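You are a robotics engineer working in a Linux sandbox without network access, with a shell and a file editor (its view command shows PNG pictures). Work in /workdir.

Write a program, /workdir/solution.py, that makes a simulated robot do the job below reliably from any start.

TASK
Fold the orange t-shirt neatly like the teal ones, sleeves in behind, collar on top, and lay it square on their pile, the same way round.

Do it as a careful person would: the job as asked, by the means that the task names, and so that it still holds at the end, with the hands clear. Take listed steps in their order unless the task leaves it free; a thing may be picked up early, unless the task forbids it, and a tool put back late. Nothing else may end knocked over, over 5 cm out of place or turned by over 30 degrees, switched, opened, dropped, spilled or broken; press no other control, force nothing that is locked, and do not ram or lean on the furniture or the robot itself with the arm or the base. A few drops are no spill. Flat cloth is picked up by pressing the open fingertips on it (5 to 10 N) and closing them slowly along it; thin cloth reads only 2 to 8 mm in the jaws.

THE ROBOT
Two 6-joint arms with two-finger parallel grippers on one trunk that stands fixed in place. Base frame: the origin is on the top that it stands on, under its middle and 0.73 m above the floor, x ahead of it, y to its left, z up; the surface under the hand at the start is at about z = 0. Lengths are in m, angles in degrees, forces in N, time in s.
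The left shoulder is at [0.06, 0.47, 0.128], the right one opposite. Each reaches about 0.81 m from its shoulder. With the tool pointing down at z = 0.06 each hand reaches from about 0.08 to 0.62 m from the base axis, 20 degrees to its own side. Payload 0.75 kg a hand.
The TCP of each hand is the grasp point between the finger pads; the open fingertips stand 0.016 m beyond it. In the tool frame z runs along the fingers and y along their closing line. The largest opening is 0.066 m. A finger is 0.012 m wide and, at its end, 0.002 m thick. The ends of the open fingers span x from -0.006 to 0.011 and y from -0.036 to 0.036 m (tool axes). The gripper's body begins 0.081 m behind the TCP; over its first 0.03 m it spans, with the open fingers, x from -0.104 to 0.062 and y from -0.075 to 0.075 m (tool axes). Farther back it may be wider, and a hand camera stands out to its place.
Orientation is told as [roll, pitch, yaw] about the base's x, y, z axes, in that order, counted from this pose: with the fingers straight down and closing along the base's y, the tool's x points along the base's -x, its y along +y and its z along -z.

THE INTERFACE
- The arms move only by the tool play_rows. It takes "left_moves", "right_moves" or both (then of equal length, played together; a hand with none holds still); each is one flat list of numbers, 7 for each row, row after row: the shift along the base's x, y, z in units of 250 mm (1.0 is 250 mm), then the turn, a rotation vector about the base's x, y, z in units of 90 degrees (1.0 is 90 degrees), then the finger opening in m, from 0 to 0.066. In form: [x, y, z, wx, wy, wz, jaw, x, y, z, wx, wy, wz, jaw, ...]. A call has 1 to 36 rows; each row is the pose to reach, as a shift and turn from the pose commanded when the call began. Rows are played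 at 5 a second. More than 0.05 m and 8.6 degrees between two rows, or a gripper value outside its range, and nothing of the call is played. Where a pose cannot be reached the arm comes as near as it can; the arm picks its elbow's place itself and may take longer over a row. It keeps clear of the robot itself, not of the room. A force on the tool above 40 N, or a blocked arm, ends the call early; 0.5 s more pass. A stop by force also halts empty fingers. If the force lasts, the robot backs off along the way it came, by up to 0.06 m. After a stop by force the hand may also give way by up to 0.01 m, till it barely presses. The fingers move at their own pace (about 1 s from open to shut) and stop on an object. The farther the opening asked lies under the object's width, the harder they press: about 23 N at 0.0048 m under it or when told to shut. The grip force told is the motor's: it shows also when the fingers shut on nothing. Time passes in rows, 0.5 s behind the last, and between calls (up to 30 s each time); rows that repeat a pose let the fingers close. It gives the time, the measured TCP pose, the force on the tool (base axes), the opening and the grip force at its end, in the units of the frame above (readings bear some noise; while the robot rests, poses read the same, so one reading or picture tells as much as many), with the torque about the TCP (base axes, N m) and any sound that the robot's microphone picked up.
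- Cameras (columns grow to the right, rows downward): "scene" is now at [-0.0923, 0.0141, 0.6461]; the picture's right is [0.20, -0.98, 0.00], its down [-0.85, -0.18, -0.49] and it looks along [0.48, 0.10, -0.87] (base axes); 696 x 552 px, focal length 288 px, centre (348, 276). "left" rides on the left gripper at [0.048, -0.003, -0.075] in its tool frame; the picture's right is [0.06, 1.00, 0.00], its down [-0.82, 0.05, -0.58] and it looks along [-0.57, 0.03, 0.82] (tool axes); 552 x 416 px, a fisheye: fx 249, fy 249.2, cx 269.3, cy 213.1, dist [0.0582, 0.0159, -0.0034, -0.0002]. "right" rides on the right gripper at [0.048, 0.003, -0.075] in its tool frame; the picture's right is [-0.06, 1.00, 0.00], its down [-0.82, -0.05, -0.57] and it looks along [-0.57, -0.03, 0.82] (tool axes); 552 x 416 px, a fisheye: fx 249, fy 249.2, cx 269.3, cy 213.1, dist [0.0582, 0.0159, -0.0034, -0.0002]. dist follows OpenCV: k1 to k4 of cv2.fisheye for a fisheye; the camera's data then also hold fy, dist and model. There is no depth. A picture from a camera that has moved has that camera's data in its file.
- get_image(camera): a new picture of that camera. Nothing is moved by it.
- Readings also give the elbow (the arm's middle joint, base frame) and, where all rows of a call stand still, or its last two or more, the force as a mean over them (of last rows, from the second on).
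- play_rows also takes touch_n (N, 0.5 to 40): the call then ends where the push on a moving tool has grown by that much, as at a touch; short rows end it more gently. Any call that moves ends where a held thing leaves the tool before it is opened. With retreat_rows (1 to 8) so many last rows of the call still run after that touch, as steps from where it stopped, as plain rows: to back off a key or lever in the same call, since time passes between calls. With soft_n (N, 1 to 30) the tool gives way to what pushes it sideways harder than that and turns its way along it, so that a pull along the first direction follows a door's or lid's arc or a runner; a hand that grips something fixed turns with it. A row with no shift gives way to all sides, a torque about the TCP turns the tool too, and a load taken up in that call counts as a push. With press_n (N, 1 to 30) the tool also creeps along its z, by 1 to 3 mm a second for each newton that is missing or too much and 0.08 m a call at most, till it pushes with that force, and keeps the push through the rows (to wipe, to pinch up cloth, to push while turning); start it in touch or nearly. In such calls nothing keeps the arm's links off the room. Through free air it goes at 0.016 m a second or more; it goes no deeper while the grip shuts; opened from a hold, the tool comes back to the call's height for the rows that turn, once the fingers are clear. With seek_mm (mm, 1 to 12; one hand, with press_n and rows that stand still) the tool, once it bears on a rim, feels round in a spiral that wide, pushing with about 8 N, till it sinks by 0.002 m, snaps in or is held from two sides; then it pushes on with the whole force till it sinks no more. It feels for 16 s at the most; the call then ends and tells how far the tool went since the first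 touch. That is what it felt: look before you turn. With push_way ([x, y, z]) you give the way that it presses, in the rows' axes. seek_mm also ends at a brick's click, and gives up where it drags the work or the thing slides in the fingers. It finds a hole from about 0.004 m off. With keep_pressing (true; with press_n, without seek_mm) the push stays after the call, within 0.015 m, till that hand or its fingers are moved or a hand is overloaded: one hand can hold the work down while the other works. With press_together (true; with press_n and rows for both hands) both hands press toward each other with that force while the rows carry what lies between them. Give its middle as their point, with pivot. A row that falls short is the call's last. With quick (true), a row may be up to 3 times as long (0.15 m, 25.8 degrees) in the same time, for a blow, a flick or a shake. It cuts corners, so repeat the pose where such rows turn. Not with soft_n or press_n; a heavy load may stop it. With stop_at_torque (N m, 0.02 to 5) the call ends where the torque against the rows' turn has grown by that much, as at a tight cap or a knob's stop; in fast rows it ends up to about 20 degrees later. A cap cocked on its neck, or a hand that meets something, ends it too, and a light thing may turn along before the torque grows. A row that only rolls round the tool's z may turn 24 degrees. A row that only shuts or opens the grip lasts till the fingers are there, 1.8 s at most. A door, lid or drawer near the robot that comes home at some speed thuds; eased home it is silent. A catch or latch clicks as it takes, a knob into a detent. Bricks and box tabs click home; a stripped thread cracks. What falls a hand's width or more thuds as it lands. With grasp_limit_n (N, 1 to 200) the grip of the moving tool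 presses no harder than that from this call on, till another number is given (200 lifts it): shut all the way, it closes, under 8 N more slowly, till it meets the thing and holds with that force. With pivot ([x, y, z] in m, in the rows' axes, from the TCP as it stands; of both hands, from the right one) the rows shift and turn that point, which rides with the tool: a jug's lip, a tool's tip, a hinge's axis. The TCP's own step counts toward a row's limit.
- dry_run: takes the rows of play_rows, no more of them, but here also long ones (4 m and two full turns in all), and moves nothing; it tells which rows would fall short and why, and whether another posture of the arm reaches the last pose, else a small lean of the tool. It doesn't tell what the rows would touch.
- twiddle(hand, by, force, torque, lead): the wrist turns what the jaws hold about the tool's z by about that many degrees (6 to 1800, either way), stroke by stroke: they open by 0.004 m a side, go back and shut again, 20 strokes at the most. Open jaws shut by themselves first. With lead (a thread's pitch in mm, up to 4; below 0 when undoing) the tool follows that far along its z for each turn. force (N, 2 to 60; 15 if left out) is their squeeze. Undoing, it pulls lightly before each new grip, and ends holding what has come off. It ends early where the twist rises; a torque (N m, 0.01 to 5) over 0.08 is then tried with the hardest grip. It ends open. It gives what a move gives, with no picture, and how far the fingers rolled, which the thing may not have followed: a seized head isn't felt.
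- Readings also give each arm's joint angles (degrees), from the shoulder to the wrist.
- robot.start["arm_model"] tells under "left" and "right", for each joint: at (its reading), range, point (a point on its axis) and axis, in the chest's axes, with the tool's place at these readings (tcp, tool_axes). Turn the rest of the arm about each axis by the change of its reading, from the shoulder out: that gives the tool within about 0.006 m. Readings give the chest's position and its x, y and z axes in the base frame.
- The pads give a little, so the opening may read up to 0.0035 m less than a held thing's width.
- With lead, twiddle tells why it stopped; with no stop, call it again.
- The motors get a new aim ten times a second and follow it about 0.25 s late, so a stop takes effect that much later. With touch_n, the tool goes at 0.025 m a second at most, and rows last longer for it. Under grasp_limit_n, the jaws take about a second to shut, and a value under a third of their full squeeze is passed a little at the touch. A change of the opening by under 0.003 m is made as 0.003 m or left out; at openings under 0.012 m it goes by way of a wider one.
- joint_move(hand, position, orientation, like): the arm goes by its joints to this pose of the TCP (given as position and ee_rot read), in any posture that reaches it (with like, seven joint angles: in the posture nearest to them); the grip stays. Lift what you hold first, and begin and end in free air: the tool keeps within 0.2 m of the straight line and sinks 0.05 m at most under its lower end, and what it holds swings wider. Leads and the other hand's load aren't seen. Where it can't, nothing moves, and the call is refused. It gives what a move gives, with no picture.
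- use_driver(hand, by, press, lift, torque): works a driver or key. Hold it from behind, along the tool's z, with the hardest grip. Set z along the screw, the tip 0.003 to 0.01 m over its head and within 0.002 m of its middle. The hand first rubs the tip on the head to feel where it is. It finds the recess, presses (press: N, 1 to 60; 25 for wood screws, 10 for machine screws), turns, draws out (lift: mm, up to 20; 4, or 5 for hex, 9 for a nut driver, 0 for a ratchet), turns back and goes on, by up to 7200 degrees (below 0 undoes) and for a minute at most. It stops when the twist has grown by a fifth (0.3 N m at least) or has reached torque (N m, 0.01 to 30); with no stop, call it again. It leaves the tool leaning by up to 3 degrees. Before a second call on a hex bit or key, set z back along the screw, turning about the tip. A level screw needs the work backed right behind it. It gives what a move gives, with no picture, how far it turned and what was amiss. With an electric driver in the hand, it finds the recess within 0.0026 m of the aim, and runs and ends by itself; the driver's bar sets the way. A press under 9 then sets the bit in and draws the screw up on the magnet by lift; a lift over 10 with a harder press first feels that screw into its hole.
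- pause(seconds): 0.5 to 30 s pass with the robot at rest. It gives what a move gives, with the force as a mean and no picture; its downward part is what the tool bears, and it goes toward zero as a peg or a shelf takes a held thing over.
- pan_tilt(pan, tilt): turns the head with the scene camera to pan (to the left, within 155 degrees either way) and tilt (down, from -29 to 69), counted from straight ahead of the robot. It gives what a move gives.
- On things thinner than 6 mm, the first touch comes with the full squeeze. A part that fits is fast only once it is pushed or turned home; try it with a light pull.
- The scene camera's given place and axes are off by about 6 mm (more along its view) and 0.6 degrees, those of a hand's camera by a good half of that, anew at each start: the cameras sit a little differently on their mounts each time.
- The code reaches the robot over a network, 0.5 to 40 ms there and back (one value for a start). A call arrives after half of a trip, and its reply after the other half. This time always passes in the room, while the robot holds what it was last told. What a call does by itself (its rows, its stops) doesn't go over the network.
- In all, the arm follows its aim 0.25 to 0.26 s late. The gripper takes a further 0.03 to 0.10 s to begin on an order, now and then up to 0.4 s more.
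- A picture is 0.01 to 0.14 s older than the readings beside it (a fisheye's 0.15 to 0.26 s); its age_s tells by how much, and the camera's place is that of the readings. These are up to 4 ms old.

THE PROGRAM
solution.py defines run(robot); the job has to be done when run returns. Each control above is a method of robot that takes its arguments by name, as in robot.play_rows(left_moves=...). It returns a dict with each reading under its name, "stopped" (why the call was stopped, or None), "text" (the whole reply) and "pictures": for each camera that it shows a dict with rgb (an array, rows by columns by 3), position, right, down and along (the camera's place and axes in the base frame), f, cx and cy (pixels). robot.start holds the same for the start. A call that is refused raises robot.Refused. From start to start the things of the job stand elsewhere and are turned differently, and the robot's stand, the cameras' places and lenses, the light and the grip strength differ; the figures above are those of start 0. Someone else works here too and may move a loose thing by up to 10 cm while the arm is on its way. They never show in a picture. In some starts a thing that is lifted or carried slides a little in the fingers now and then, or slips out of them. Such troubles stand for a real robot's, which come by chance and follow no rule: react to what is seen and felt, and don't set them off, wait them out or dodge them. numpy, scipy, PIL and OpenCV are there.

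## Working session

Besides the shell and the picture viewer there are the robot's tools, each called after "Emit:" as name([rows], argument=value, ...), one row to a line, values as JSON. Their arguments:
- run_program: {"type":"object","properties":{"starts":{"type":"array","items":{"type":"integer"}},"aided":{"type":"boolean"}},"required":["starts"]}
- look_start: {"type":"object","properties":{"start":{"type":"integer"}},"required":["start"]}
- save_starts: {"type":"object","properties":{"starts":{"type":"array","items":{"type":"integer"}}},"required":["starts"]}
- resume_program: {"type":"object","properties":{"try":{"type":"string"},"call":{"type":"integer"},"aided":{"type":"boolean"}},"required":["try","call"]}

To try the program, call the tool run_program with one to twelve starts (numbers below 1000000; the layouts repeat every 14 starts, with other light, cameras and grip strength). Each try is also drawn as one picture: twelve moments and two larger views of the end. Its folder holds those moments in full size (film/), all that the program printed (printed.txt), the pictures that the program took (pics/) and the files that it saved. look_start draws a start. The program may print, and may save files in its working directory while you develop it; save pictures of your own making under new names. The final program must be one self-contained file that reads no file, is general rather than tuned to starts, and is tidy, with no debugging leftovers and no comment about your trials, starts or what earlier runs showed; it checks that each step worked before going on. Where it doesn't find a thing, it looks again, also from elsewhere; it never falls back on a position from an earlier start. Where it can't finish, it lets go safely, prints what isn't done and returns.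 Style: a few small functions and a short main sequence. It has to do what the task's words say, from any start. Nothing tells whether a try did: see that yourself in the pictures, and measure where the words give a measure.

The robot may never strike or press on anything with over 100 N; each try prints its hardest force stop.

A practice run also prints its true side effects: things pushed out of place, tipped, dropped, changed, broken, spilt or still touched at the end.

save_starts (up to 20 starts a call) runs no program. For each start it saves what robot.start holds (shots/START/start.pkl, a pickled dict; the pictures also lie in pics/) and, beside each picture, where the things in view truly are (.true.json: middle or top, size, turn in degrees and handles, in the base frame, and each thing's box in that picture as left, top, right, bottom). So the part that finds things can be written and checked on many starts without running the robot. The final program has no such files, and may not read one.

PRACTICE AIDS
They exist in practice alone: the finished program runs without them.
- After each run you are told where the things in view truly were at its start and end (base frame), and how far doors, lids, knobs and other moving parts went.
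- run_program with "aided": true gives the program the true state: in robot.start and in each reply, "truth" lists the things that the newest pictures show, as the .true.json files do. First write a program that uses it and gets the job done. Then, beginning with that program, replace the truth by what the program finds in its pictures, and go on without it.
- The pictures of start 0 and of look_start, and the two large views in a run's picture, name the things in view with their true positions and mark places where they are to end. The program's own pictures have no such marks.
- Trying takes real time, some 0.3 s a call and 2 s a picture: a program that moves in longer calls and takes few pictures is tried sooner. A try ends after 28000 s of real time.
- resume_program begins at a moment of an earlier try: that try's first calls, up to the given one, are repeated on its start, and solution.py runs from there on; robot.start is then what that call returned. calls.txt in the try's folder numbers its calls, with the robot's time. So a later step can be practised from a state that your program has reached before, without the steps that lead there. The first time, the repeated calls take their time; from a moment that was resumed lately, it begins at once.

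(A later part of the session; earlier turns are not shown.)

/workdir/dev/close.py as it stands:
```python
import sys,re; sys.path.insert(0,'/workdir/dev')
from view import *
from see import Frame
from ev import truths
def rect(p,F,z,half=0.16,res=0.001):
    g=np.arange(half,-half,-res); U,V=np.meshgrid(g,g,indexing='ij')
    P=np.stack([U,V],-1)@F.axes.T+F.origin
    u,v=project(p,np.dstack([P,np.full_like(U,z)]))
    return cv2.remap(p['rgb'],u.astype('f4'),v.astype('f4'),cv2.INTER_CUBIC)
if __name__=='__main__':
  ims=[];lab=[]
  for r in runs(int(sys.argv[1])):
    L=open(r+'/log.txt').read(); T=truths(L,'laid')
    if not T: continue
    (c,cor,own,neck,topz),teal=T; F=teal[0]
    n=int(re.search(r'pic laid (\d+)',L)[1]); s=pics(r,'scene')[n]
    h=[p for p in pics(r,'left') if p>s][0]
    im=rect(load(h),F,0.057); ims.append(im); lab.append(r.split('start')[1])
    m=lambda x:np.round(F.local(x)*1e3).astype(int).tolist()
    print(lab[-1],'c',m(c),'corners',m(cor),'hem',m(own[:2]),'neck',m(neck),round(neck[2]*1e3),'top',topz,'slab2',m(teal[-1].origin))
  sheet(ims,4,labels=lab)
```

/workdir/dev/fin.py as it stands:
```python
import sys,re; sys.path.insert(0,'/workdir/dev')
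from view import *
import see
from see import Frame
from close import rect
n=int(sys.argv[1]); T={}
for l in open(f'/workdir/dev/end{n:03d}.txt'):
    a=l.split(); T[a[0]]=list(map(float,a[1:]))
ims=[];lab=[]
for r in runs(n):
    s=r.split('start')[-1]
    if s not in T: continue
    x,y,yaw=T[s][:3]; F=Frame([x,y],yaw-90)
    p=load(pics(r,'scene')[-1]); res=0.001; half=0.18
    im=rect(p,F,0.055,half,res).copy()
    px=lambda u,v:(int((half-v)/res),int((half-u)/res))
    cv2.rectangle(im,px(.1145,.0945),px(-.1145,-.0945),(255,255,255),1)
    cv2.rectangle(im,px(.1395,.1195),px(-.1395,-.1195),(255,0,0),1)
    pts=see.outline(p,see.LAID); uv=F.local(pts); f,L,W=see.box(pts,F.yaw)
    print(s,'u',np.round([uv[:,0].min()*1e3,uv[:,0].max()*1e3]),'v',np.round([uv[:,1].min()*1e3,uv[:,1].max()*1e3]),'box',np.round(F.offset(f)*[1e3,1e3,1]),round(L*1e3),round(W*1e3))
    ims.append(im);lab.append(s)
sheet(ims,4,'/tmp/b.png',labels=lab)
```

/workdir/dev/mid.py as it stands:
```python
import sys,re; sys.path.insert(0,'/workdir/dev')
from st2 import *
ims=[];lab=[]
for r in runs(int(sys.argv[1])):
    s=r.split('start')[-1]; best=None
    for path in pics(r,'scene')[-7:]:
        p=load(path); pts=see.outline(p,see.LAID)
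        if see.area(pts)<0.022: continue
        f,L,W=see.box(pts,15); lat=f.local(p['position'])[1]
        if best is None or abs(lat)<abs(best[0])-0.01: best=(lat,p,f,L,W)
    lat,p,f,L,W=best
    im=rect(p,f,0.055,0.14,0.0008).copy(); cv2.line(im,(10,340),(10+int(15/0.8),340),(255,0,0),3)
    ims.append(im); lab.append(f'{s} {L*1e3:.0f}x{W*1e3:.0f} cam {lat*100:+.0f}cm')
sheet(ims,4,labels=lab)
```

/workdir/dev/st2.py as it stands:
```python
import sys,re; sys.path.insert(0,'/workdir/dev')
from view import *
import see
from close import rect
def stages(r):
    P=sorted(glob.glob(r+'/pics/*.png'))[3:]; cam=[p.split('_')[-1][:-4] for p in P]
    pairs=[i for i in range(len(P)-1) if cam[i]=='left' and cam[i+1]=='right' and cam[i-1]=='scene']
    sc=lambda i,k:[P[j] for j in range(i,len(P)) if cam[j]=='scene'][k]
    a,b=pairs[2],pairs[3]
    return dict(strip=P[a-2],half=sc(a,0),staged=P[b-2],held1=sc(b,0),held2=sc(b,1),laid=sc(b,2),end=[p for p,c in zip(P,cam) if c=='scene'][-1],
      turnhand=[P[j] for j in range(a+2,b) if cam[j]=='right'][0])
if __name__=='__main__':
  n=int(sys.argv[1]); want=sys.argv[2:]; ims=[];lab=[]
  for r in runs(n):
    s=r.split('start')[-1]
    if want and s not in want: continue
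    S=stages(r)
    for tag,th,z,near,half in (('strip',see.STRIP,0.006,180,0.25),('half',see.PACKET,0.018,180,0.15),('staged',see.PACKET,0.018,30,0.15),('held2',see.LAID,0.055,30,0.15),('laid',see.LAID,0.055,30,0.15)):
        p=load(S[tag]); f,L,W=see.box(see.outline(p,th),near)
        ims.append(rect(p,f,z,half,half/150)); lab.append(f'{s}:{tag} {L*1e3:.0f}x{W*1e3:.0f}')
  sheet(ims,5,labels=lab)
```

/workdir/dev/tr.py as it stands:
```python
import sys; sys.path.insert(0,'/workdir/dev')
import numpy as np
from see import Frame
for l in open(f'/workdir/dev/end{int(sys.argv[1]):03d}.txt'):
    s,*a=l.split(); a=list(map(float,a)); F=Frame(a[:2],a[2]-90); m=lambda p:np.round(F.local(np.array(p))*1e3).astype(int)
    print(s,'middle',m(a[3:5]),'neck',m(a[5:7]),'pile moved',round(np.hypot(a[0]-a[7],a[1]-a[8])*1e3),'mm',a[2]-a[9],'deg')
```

View /tmp/a.png

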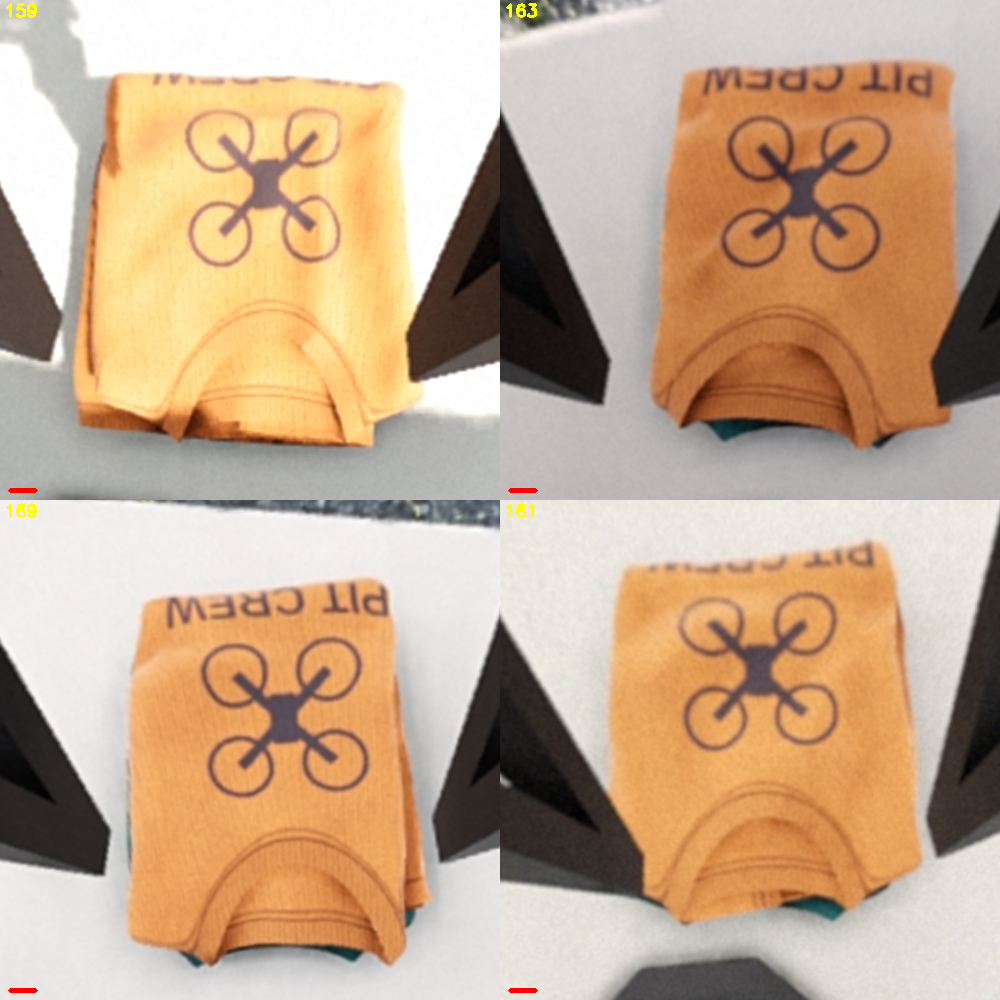

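Emit:
run_program(starts=[167,168,171,172,173,174,175,176,177,178,179,180])

```text
start 167: the program ran to its end; ended at 137 s after 92 calls; force stops 0; side effects: none; picture: runs/049_start167/film.png
truly, at the start (base frame, m): orange t-shirt middle [0.291, 0.0, 0.002], its own corners (two of the hem, then the upper outer ends) [[0.054, 0.159, 0.002], [0.065, -0.174, 0.002], [0.415, -0.248, 0.003], [0.397, 0.256, 0.003]], the middle of its top edge [0.494, 0.007, 0.002], 100% lying open; folded teal t-shirt middle [0.356, 0.444, 0.031], turned 73.0 degrees; folded teal t-shirt middle [0.358, 0.44, 0.01], turned 70.0 degrees
truly, at the end (base frame, m): orange t-shirt middle [0.393, 0.412, 0.053], its own corners (two of the hem, then the upper outer ends) [[0.291, 0.41, 0.051], [0.309, 0.475, 0.051], [0.355, 0.399, 0.052], [0.373, 0.457, 0.05]], the middle of its top edge [0.304, 0.478, 0.054], 28% lying open; folded teal t-shirt middle [0.382, 0.424, 0.031], turned 64.0 degrees; folded teal t-shirt middle [0.384, 0.418, 0.01], turned 66.0 degrees
The shirt lies folded on the pile

start 168: the program ran to its end; ended at 151 s after 98 calls; force stops 0; side effects: none; picture: runs/049_start168/film.png
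truly, at the start (base frame, m): orange t-shirt middle [0.291, 0.0, 0.002], its own corners (two of the hem, then the upper outer ends) [[0.054, 0.159, 0.002], [0.065, -0.174, 0.002], [0.415, -0.248, 0.003], [0.397, 0.256, 0.003]], the middle of its top edge [0.494, 0.007, 0.002], 100% lying open; folded teal t-shirt middle [0.311, 0.426, 0.031], turned 71.0 degrees; folded teal t-shirt middle [0.313, 0.42, 0.01], turned 69.0 degrees
truly, at the end (base frame, m): orange t-shirt middle [0.321, 0.42, 0.053], its own corners (two of the hem, then the upper outer ends) [[0.218, 0.432, 0.052], [0.229, 0.468, 0.052], [0.274, 0.393, 0.054], [0.287, 0.486, 0.051]], the middle of its top edge [0.227, 0.463, 0.054], 26% lying open; folded teal t-shirt middle [0.31, 0.427, 0.031], turned 70.0 degrees; folded teal t-shirt middle [0.31, 0.427, 0.01], turned 70.0 degrees
The shirt lies folded on the pile

start 171: the program ran to its end; ended at 140 s after 93 calls; force stops 0; side effects: none; picture: runs/049_start171/film.png
truly, at the start (base frame, m): orange t-shirt middle [0.291, 0.0, 0.002], its own corners (two of the hem, then the upper outer ends) [[0.054, 0.159, 0.002], [0.065, -0.174, 0.002], [0.415, -0.248, 0.003], [0.397, 0.256, 0.003]], the middle of its top edge [0.494, 0.007, 0.002], 100% lying open; folded teal t-shirt middle [0.388, 0.432, 0.031], turned 97.0 degrees; folded teal t-shirt middle [0.388, 0.424, 0.01], turned 94.0 degrees
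truly, at the end (base frame, m): orange t-shirt middle [0.399, 0.433, 0.054], its own corners (two of the hem, then the upper outer ends) [[0.308, 0.424, 0.053], [0.311, 0.433, 0.05], [0.367, 0.412, 0.054], [0.34, 0.476, 0.051]], the middle of its top edge [0.292, 0.429, 0.047], 27% lying open; folded teal t-shirt middle [0.382, 0.433, 0.031], turned 93.0 degrees; folded teal t-shirt middle [0.382, 0.43, 0.01], turned 94.0 degrees
The shirt lies folded on the pile

start 172: the program ran to its end; ended at 150 s after 99 calls; force stops 0; side effects: none; picture: runs/049_start172/film.png
truly, at the start (base frame, m): orange t-shirt middle [0.291, -0.1, 0.002], its own corners (two of the hem, then the upper outer ends) [[0.054, 0.059, 0.002], [0.065, -0.274, 0.002], [0.415, -0.348, 0.003], [0.397, 0.156, 0.003]], the middle of its top edge [0.494, -0.093, 0.002], 100% lying open; folded teal t-shirt middle [0.268, 0.3, 0.031], turned 113.0 degrees; folded teal t-shirt middle [0.271, 0.298, 0.01], turned 110.0 degrees
truly, at the end (base frame, m): orange t-shirt middle [0.273, 0.298, 0.053], its own corners (two of the hem, then the upper outer ends) [[0.187, 0.253, 0.054], [0.183, 0.264, 0.051], [0.251, 0.252, 0.054], [0.204, 0.335, 0.051]], the middle of its top edge [0.172, 0.267, 0.055], 26% lying open; folded teal t-shirt middle [0.269, 0.3, 0.031], turned 109.0 degrees; folded teal t-shirt middle [0.271, 0.302, 0.01], turned 110.0 degrees; clothes peg middle [0.39, 0.56, 0.005], turned 110.0 degrees; clothes peg middle [0.31, 0.58, 0.005], turned 55.0 degrees; clothes peg middle [0.22, 0.56, 0.005], turned 165.0 degrees
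The shirt lies folded on the pile

start 173: the program ran to its end; ended at 145 s after 96 calls; force stops 0; side effects: none; picture: runs/049_start173/film.png
truly, at the start (base frame, m): orange t-shirt middle [0.291, 0.0, 0.002], its own corners (two of the hem, then the upper outer ends) [[0.054, 0.159, 0.002], [0.065, -0.174, 0.002], [0.415, -0.248, 0.003], [0.397, 0.256, 0.003]], the middle of its top edge [0.494, 0.007, 0.002], 100% lying open; folded teal t-shirt middle [0.33, 0.392, 0.031], turned 101.0 degrees; folded teal t-shirt middle [0.331, 0.382, 0.01], turned 99.0 degrees
truly, at the end (base frame, m): orange t-shirt middle [0.35, 0.395, 0.054], its own corners (two of the hem, then the upper outer ends) [[0.255, 0.385, 0.053], [0.256, 0.399, 0.051], [0.327, 0.33, 0.054], [0.298, 0.455, 0.055]], the middle of its top edge [0.244, 0.381, 0.053], 25% lying open; folded teal t-shirt middle [0.333, 0.393, 0.031], turned 97.0 degrees; folded teal t-shirt middle [0.332, 0.388, 0.01], turned 99.0 degrees
The shirt lies folded on the pile

start 174: the program ran to its end; ended at 147 s after 97 calls; force stops 0; side effects: none; picture: runs/049_start174/film.png
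truly, at the start (base frame, m): orange t-shirt middle [0.291, 0.0, 0.002], its own corners (two of the hem, then the upper outer ends) [[0.054, 0.159, 0.002], [0.065, -0.174, 0.002], [0.415, -0.248, 0.003], [0.397, 0.256, 0.003]], the middle of its top edge [0.494, 0.007, 0.002], 100% lying open; folded teal t-shirt middle [0.298, 0.426, 0.031], turned 104.0 degrees; folded teal t-shirt middle [0.299, 0.417, 0.01], turned 101.0 degrees
truly, at the end (base frame, m): orange t-shirt middle [0.327, 0.426, 0.052], its own corners (two of the hem, then the upper outer ends) [[0.239, 0.39, 0.053], [0.23, 0.415, 0.054], [0.304, 0.382, 0.054], [0.264, 0.46, 0.051]], the middle of its top edge [0.221, 0.408, 0.051], 27% lying open; folded teal t-shirt middle [0.311, 0.424, 0.031], turned 101.0 degrees; folded teal t-shirt middle [0.31, 0.417, 0.01], turned 102.0 degrees
The shirt lies folded on the pile

start 175: the program ran to its end; ended at 140 s after 92 calls; force stops 0; side effects: none; picture: runs/049_start175/film.png
truly, at the start (base frame, m): orange t-shirt middle [0.291, 0.0, 0.002], its own corners (two of the hem, then the upper outer ends) [[0.054, 0.159, 0.002], [0.065, -0.174, 0.002], [0.415, -0.248, 0.003], [0.397, 0.256, 0.003]], the middle of its top edge [0.494, 0.007, 0.002], 100% lying open; folded teal t-shirt middle [0.286, 0.418, 0.031], turned 90.0 degrees; folded teal t-shirt middle [0.287, 0.416, 0.01], turned 88.0 degrees
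truly, at the end (base frame, m): orange t-shirt middle [0.308, 0.41, 0.053], its own corners (two of the hem, then the upper outer ends) [[0.205, 0.418, 0.053], [0.211, 0.449, 0.055], [0.276, 0.374, 0.054], [0.268, 0.474, 0.051]], the middle of its top edge [0.204, 0.42, 0.056], 25% lying open; folded teal t-shirt middle [0.303, 0.412, 0.031], turned 86.0 degrees; folded teal t-shirt middle [0.303, 0.416, 0.01], turned 86.0 degrees
The shirt lies folded on the pile

start 176: the program ran to its end; ended at 153 s after 98 calls; force stops 0; side effects: none; picture: runs/049_start176/film.png
truly, at the start (base frame, m): orange t-shirt middle [0.291, 0.0, 0.002], its own corners (two of the hem, then the upper outer ends) [[0.054, 0.159, 0.002], [0.065, -0.174, 0.002], [0.415, -0.248, 0.003], [0.397, 0.256, 0.003]], the middle of its top edge [0.494, 0.007, 0.002], 100% lying open; folded teal t-shirt middle [0.354, 0.435, 0.031], turned 86.0 degrees; folded teal t-shirt middle [0.355, 0.435, 0.01], turned 84.0 degrees
truly, at the end (base frame, m): orange t-shirt middle [0.374, 0.429, 0.054], its own corners (two of the hem, then the upper outer ends) [[0.278, 0.434, 0.051], [0.277, 0.46, 0.055], [0.341, 0.407, 0.054], [0.337, 0.495, 0.051]], the middle of its top edge [0.268, 0.44, 0.054], 25% lying open; folded teal t-shirt middle [0.359, 0.432, 0.031], turned 82.0 degrees; folded teal t-shirt middle [0.361, 0.438, 0.01], turned 83.0 degrees
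The shirt lies folded on the pile

start 177: the program ran to its end; ended at 145 s after 99 calls; force stops 0; side effects: none; picture: runs/049_start177/film.png
truly, at the start (base frame, m): orange t-shirt middle [0.291, 0.0, 0.002], its own corners (two of the hem, then the upper outer ends) [[0.054, 0.159, 0.002], [0.065, -0.174, 0.002], [0.415, -0.248, 0.003], [0.397, 0.256, 0.003]], the middle of its top edge [0.494, 0.007, 0.002], 100% lying open; folded teal t-shirt middle [0.312, 0.388, 0.031], turned 84.0 degrees; folded teal t-shirt middle [0.314, 0.391, 0.01], turned 81.0 degrees
truly, at the end (base frame, m): orange t-shirt middle [0.335, 0.38, 0.053], its own corners (two of the hem, then the upper outer ends) [[0.24, 0.381, 0.051], [0.246, 0.447, 0.052], [0.291, 0.353, 0.054], [0.29, 0.444, 0.051]], the middle of its top edge [0.228, 0.399, 0.047], 27% lying open; folded teal t-shirt middle [0.319, 0.386, 0.031], turned 81.0 degrees; folded teal t-shirt middle [0.32, 0.394, 0.01], turned 80.0 degrees
The shirt lies folded on the pile

start 178: the program ran to its end; ended at 150 s after 98 calls; force stops 0; side effects: none; picture: runs/049_start178/film.png
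truly, at the start (base frame, m): orange t-shirt middle [0.291, 0.0, 0.002], its own corners (two of the hem, then the upper outer ends) [[0.054, 0.159, 0.002], [0.065, -0.174, 0.002], [0.415, -0.248, 0.003], [0.397, 0.256, 0.003]], the middle of its top edge [0.494, 0.007, 0.002], 100% lying open; folded teal t-shirt middle [0.342, 0.417, 0.031], turned 98.0 degrees; folded teal t-shirt middle [0.342, 0.409, 0.01], turned 95.0 degrees
truly, at the end (base frame, m): orange t-shirt middle [0.353, 0.409, 0.054], its own corners (two of the hem, then the upper outer ends) [[0.275, 0.387, 0.05], [0.257, 0.409, 0.055], [0.325, 0.351, 0.05], [0.298, 0.459, 0.055]], the middle of its top edge [0.244, 0.4, 0.047], 27% lying open; folded teal t-shirt middle [0.338, 0.407, 0.031], turned 97.0 degrees; folded teal t-shirt middle [0.335, 0.4, 0.01], turned 97.0 degrees
The shirt lies folded on the pile

start 179: the program ran to its end; ended at 156 s after 101 calls; force stops 0; side effects: none; picture: runs/049_start179/film.png
truly, at the start (base frame, m): orange t-shirt middle [0.291, 0.0, 0.002], its own corners (two of the hem, then the upper outer ends) [[0.054, 0.159, 0.002], [0.065, -0.174, 0.002], [0.415, -0.248, 0.003], [0.397, 0.256, 0.003]], the middle of its top edge [0.494, 0.007, 0.002], 100% lying open; folded teal t-shirt middle [0.365, 0.432, 0.031], turned 73.0 degrees; folded teal t-shirt middle [0.366, 0.427, 0.01], turned 70.0 degrees
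truly, at the end (base frame, m): orange t-shirt middle [0.394, 0.415, 0.053], its own corners (two of the hem, then the upper outer ends) [[0.297, 0.449, 0.05], [0.317, 0.479, 0.051], [0.335, 0.397, 0.054], [0.373, 0.475, 0.051]], the middle of its top edge [0.298, 0.461, 0.051], 27% lying open; folded teal t-shirt middle [0.381, 0.423, 0.031], turned 64.0 degrees; folded teal t-shirt middle [0.384, 0.419, 0.01], turned 65.0 degrees
The shirt lies folded on the pile

start 180: the program ran to its end; ended at 157 s after 102 calls; force stops 0; side effects: none; picture: runs/049_start180/film.png
truly, at the start (base frame, m): orange t-shirt middle [0.291, 0.0, 0.002], its own corners (two of the hem, then the upper outer ends) [[0.054, 0.159, 0.002], [0.065, -0.174, 0.002], [0.415, -0.248, 0.003], [0.397, 0.256, 0.003]], the middle of its top edge [0.494, 0.007, 0.002], 100% lying open; folded teal t-shirt middle [0.311, 0.4, 0.031], turned 72.0 degrees; folded teal t-shirt middle [0.313, 0.395, 0.01], turned 70.0 degrees
truly, at the end (base frame, m): orange t-shirt middle [0.344, 0.376, 0.052], its own corners (two of the hem, then the upper outer ends) [[0.234, 0.389, 0.051], [0.269, 0.46, 0.051], [0.307, 0.37, 0.053], [0.318, 0.428, 0.049]], the middle of its top edge [0.251, 0.423, 0.049], 27% lying open; folded teal t-shirt middle [0.339, 0.378, 0.031], turned 67.0 degrees; folded teal t-shirt middle [0.338, 0.377, 0.01], turned 67.0 degrees
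The shirt lies folded on the pile
```

```bash
cd /workdir && cat > dev/end049.txt <<'E'
167 0.382 0.424 64 0.393 0.412 0.304 0.478 0.356 0.444 73
168 0.310 0.427 70 0.321 0.420 0.227 0.463 0.311 0.426 71
171 0.382 0.433 93 0.399 0.433 0.292 0.429 0.388 0.432 97
172 0.269 0.300 109 0.273 0.298 0.172 0.267 0.268 0.300 113
173 0.333 0.393 97 0.350 0.395 0.244 0.381 0.330 0.392 101
174 0.311 0.424 101 0.327 0.426 0.221 0.408 0.298 0.426 104
175 0.303 0.412 86 0.308 0.410 0.204 0.420 0.286 0.418 90
176 0.359 0.432 82 0.374 0.429 0.268 0.440 0.354 0.435 86
177 0.319 0.386 81 0.335 0.380 0.228 0.399 0.312 0.388 84
178 0.338 0.407 97 0.353 0.409 0.244 0.400 0.342 0.417 98
179 0.381 0.423 64 0.394 0.415 0.298 0.461 0.365 0.432 73
180 0.339 0.378 67 0.344 0.376 0.251 0.423 0.311 0.400 72
E
python3 dev/tr.py 49; python3 dev/fin.py 49; python3 dev/mid.py 49
```

```text
167 middle [15 -6] neck [-94  14] pile moved 33 mm -9.0 deg
168 middle [13 -3] neck [-90   5] pile moved 1 mm -1.0 deg
171 middle [17 -1] neck [-90   1] pile moved 6 mm -4.0 deg
172 middle [ 3 -3] neck [-102    0] pile moved 1 mm -4.0 deg
173 middle [17  0] neck [-90  -1] pile moved 3 mm -4.0 deg
174 middle [16 -1] neck [-91   1] pile moved 13 mm -3.0 deg
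175 middle [ 5 -2] neck [-99   1] pile moved 18 mm -4.0 deg
176 middle [15 -1] neck [-91  -5] pile moved 6 mm -4.0 deg
177 middle [17 -3] neck [-92  -1] pile moved 7 mm -3.0 deg
178 middle [15  0] neck [-94   5] pile moved 11 mm -1.0 deg
179 middle [15 -1] neck [-91  -2] pile moved 18 mm -9.0 deg
180 middle [5 0] neck [-99   7] pile moved 36 mm -5.0 deg
167 u [-109.  115.] v [-106.   91.] box [ 3. -6.  1.] 222 188
168 u [-97. 117.] v [-87.  92.] box [10.  3.  1.] 214 171
171 u [-104.  121.] v [-110.   90.] box [ 9. -5.  2.] 224 177
172 u [-117.  103.] v [-98.  97.] box [-7. -0. -0.] 218 180
173 u [-105.  115.] v [-91.  89.] box [ 3.  0. -2.] 219 167
174 u [-101.  129.] v [-91.  98.] box [11.  6.  3.] 223 180
175 u [-110.  107.] v [-96.  80.] box [-2. -9. -2.] 212 159
176 u [-106.  114.] v [-93.  91.] box [ 4.  4. -1.] 217 169
177 u [-104.  114.] v [-95. 106.] box [ 6.  1. -2.] 213 184
178 u [-119.  108.] v [-93.  90.] box [-7. -0.  2.] 226 179
179 u [-99. 121.] v [-103.   95.] box [11. -4. -0.] 218 174
180 u [-108.  108.] v [-106.   93.] box [ 1. -6. -2.] 211 181
```

View /tmp/b.png

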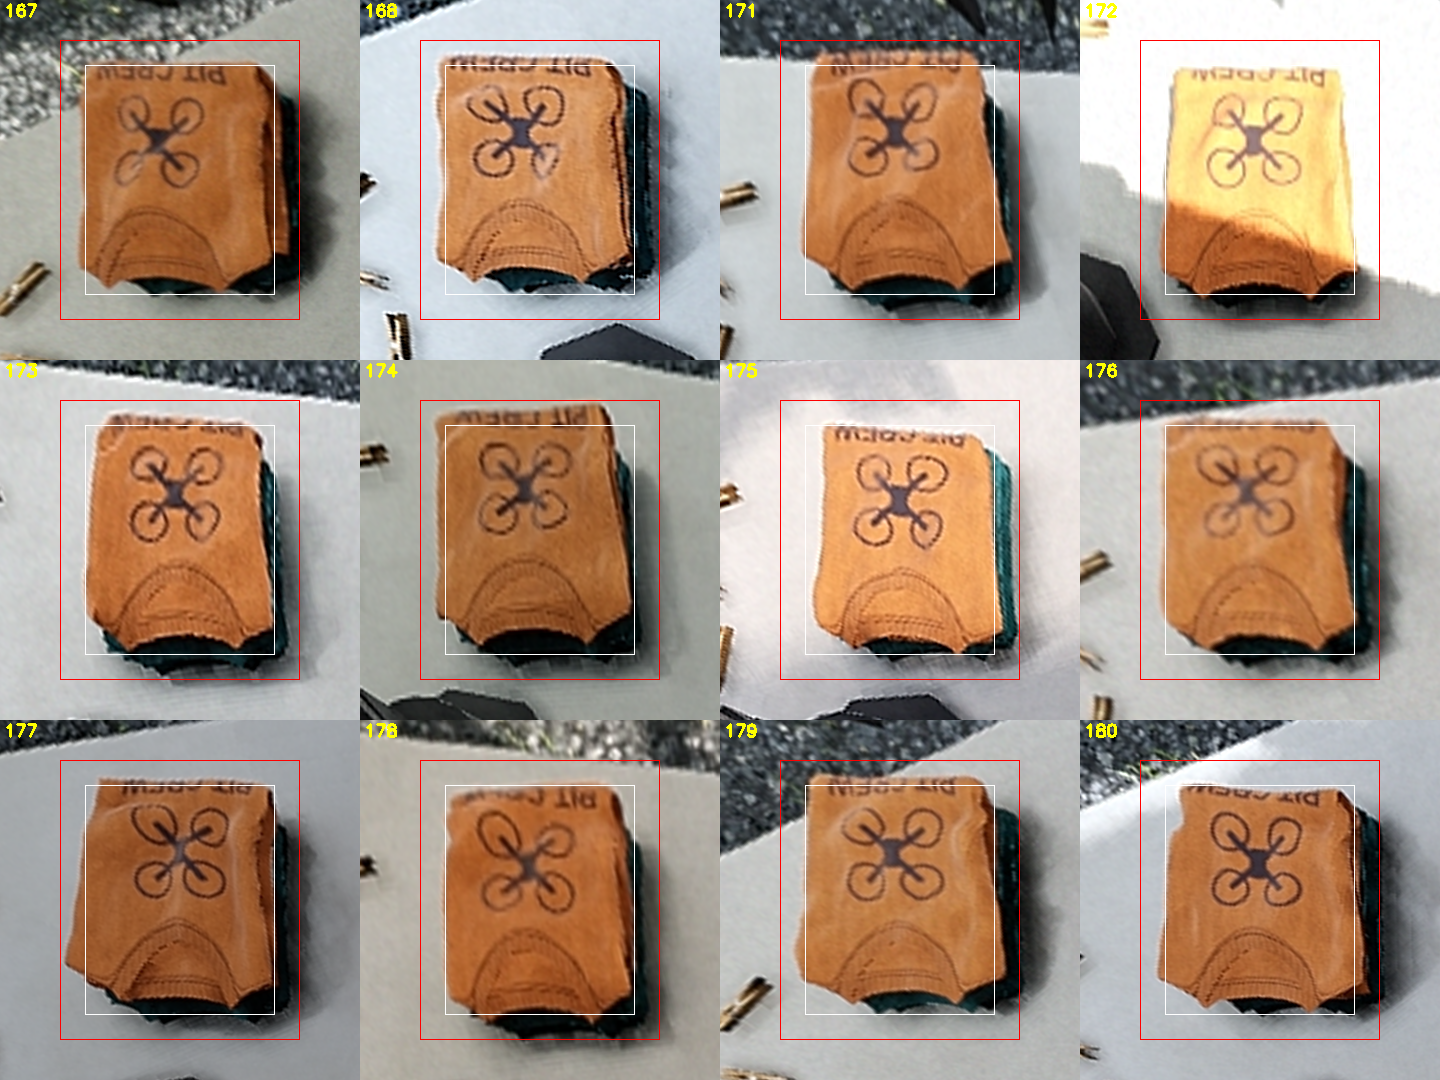

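View /tmp/a.png

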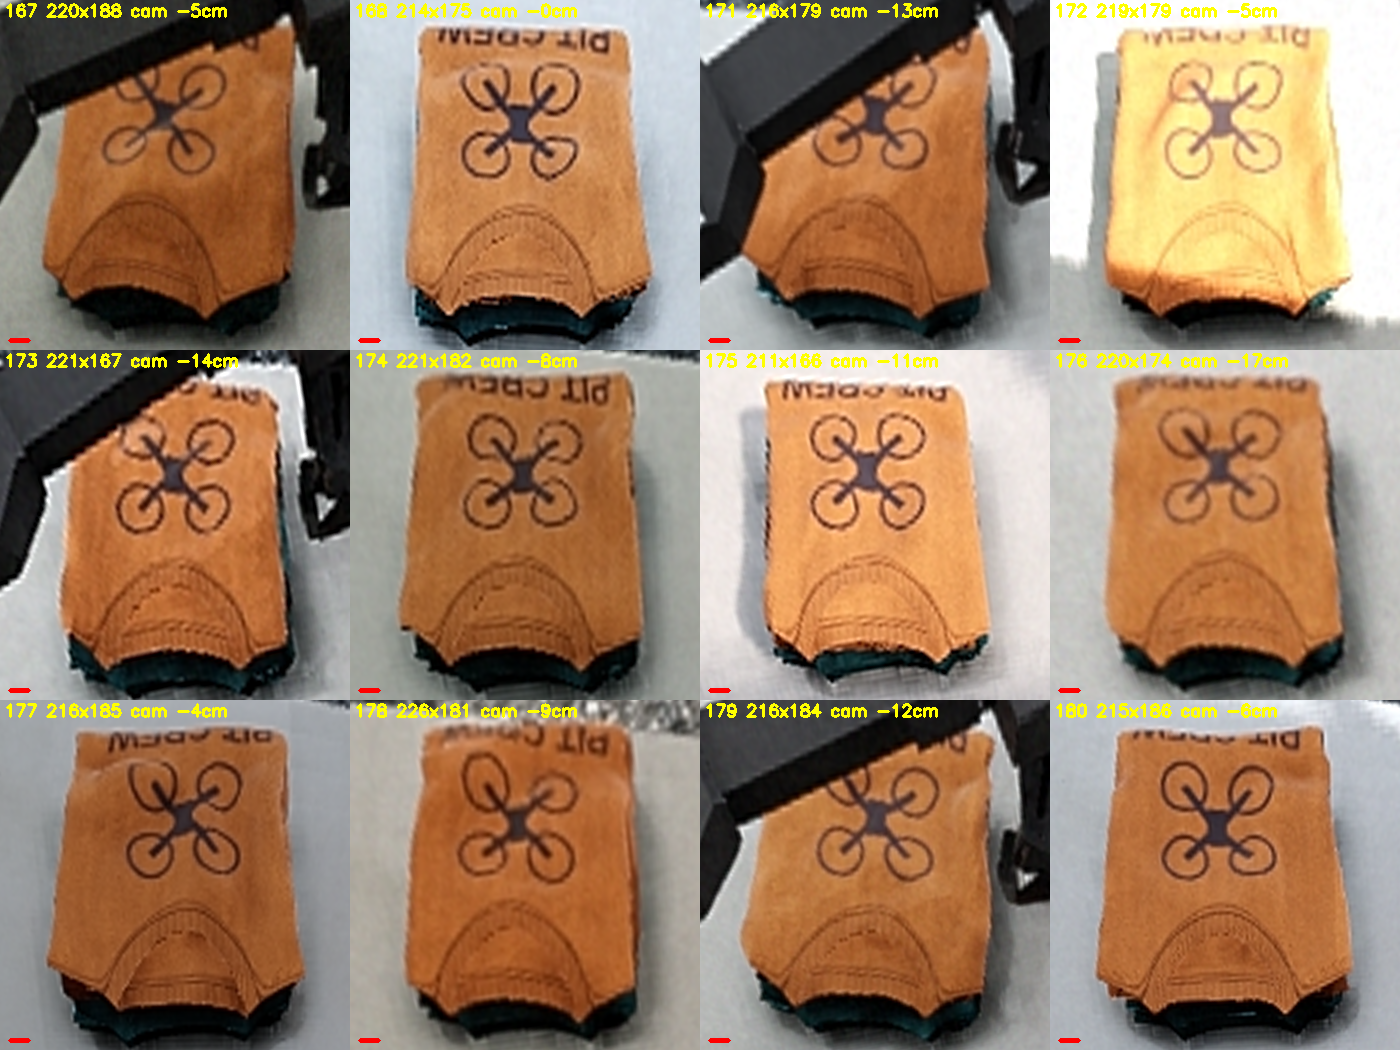

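```bash
cd /workdir && cmp solution.py runs/049_start180/solution.py && cmp solution.py runs/044_start157/solution.py && echo "same file"; echo "leftovers: $(grep -cE 'Slippery|INJECT|# dev|open\(|truth' solution.py)"; grep -n '#' solution.py; cat runs/044_*/printed.txt runs/049_*/printed.txt | sort | uniq -c; cat runs/044_*/calls.txt runs/049_*/calls.txt | sed -E 's/^[0-9]+ [0-9.]+ s //' | sort | uniq -c; python3 - <<'E'
import glob
for r in sorted(glob.glob('/workdir/runs/044_*')+glob.glob('/workdir/runs/049_*')):
    c=''.join(p.split('_')[-1][0] for p in sorted(glob.glob(r+'/pics/*.png'))[3:])
    print(r[-3:],'two-hand grips',c.count('slr'),end=' | ')
E
```

```text
same file
leftovers: 0
40:# ---------------------------------------------------------------- geometry
135:# ---------------------------------------------------------------- pictures
265:# ---------------------------------------------------------------- arms
430:# ---------------------------------------------------------------- steps
431:# Each step looks first and returns True if its work is done; otherwise it works on it.
470:    # The fold runs inward toward the hem, so that the lower half stays hidden behind the upper.
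     24 The shirt lies folded on the pile
   1087 get_image
     24 pan_tilt
   1219 play_rows
157 two-hand grips 4 | 158 two-hand grips 4 | 159 two-hand grips 4 | 160 two-hand grips 4 | 161 two-hand grips 4 | 162 two-hand grips 4 | 163 two-hand grips 4 | 164 two-hand grips 4 | 165 two-hand grips 4 | 166 two-hand grips 4 | 169 two-hand grips 4 | 170 two-hand grips 4 | 167 two-hand grips 4 | 168 two-hand grips 4 | 171 two-hand grips 4 | 172 two-hand grips 4 | 173 two-hand grips 4 | 174 two-hand grips 4 | 175 two-hand grips 4 | 176 two-hand grips 4 | 177 two-hand grips 4 | 178 two-hand grips 4 | 179 two-hand grips 4 | 180 two-hand grips 4 | 
```

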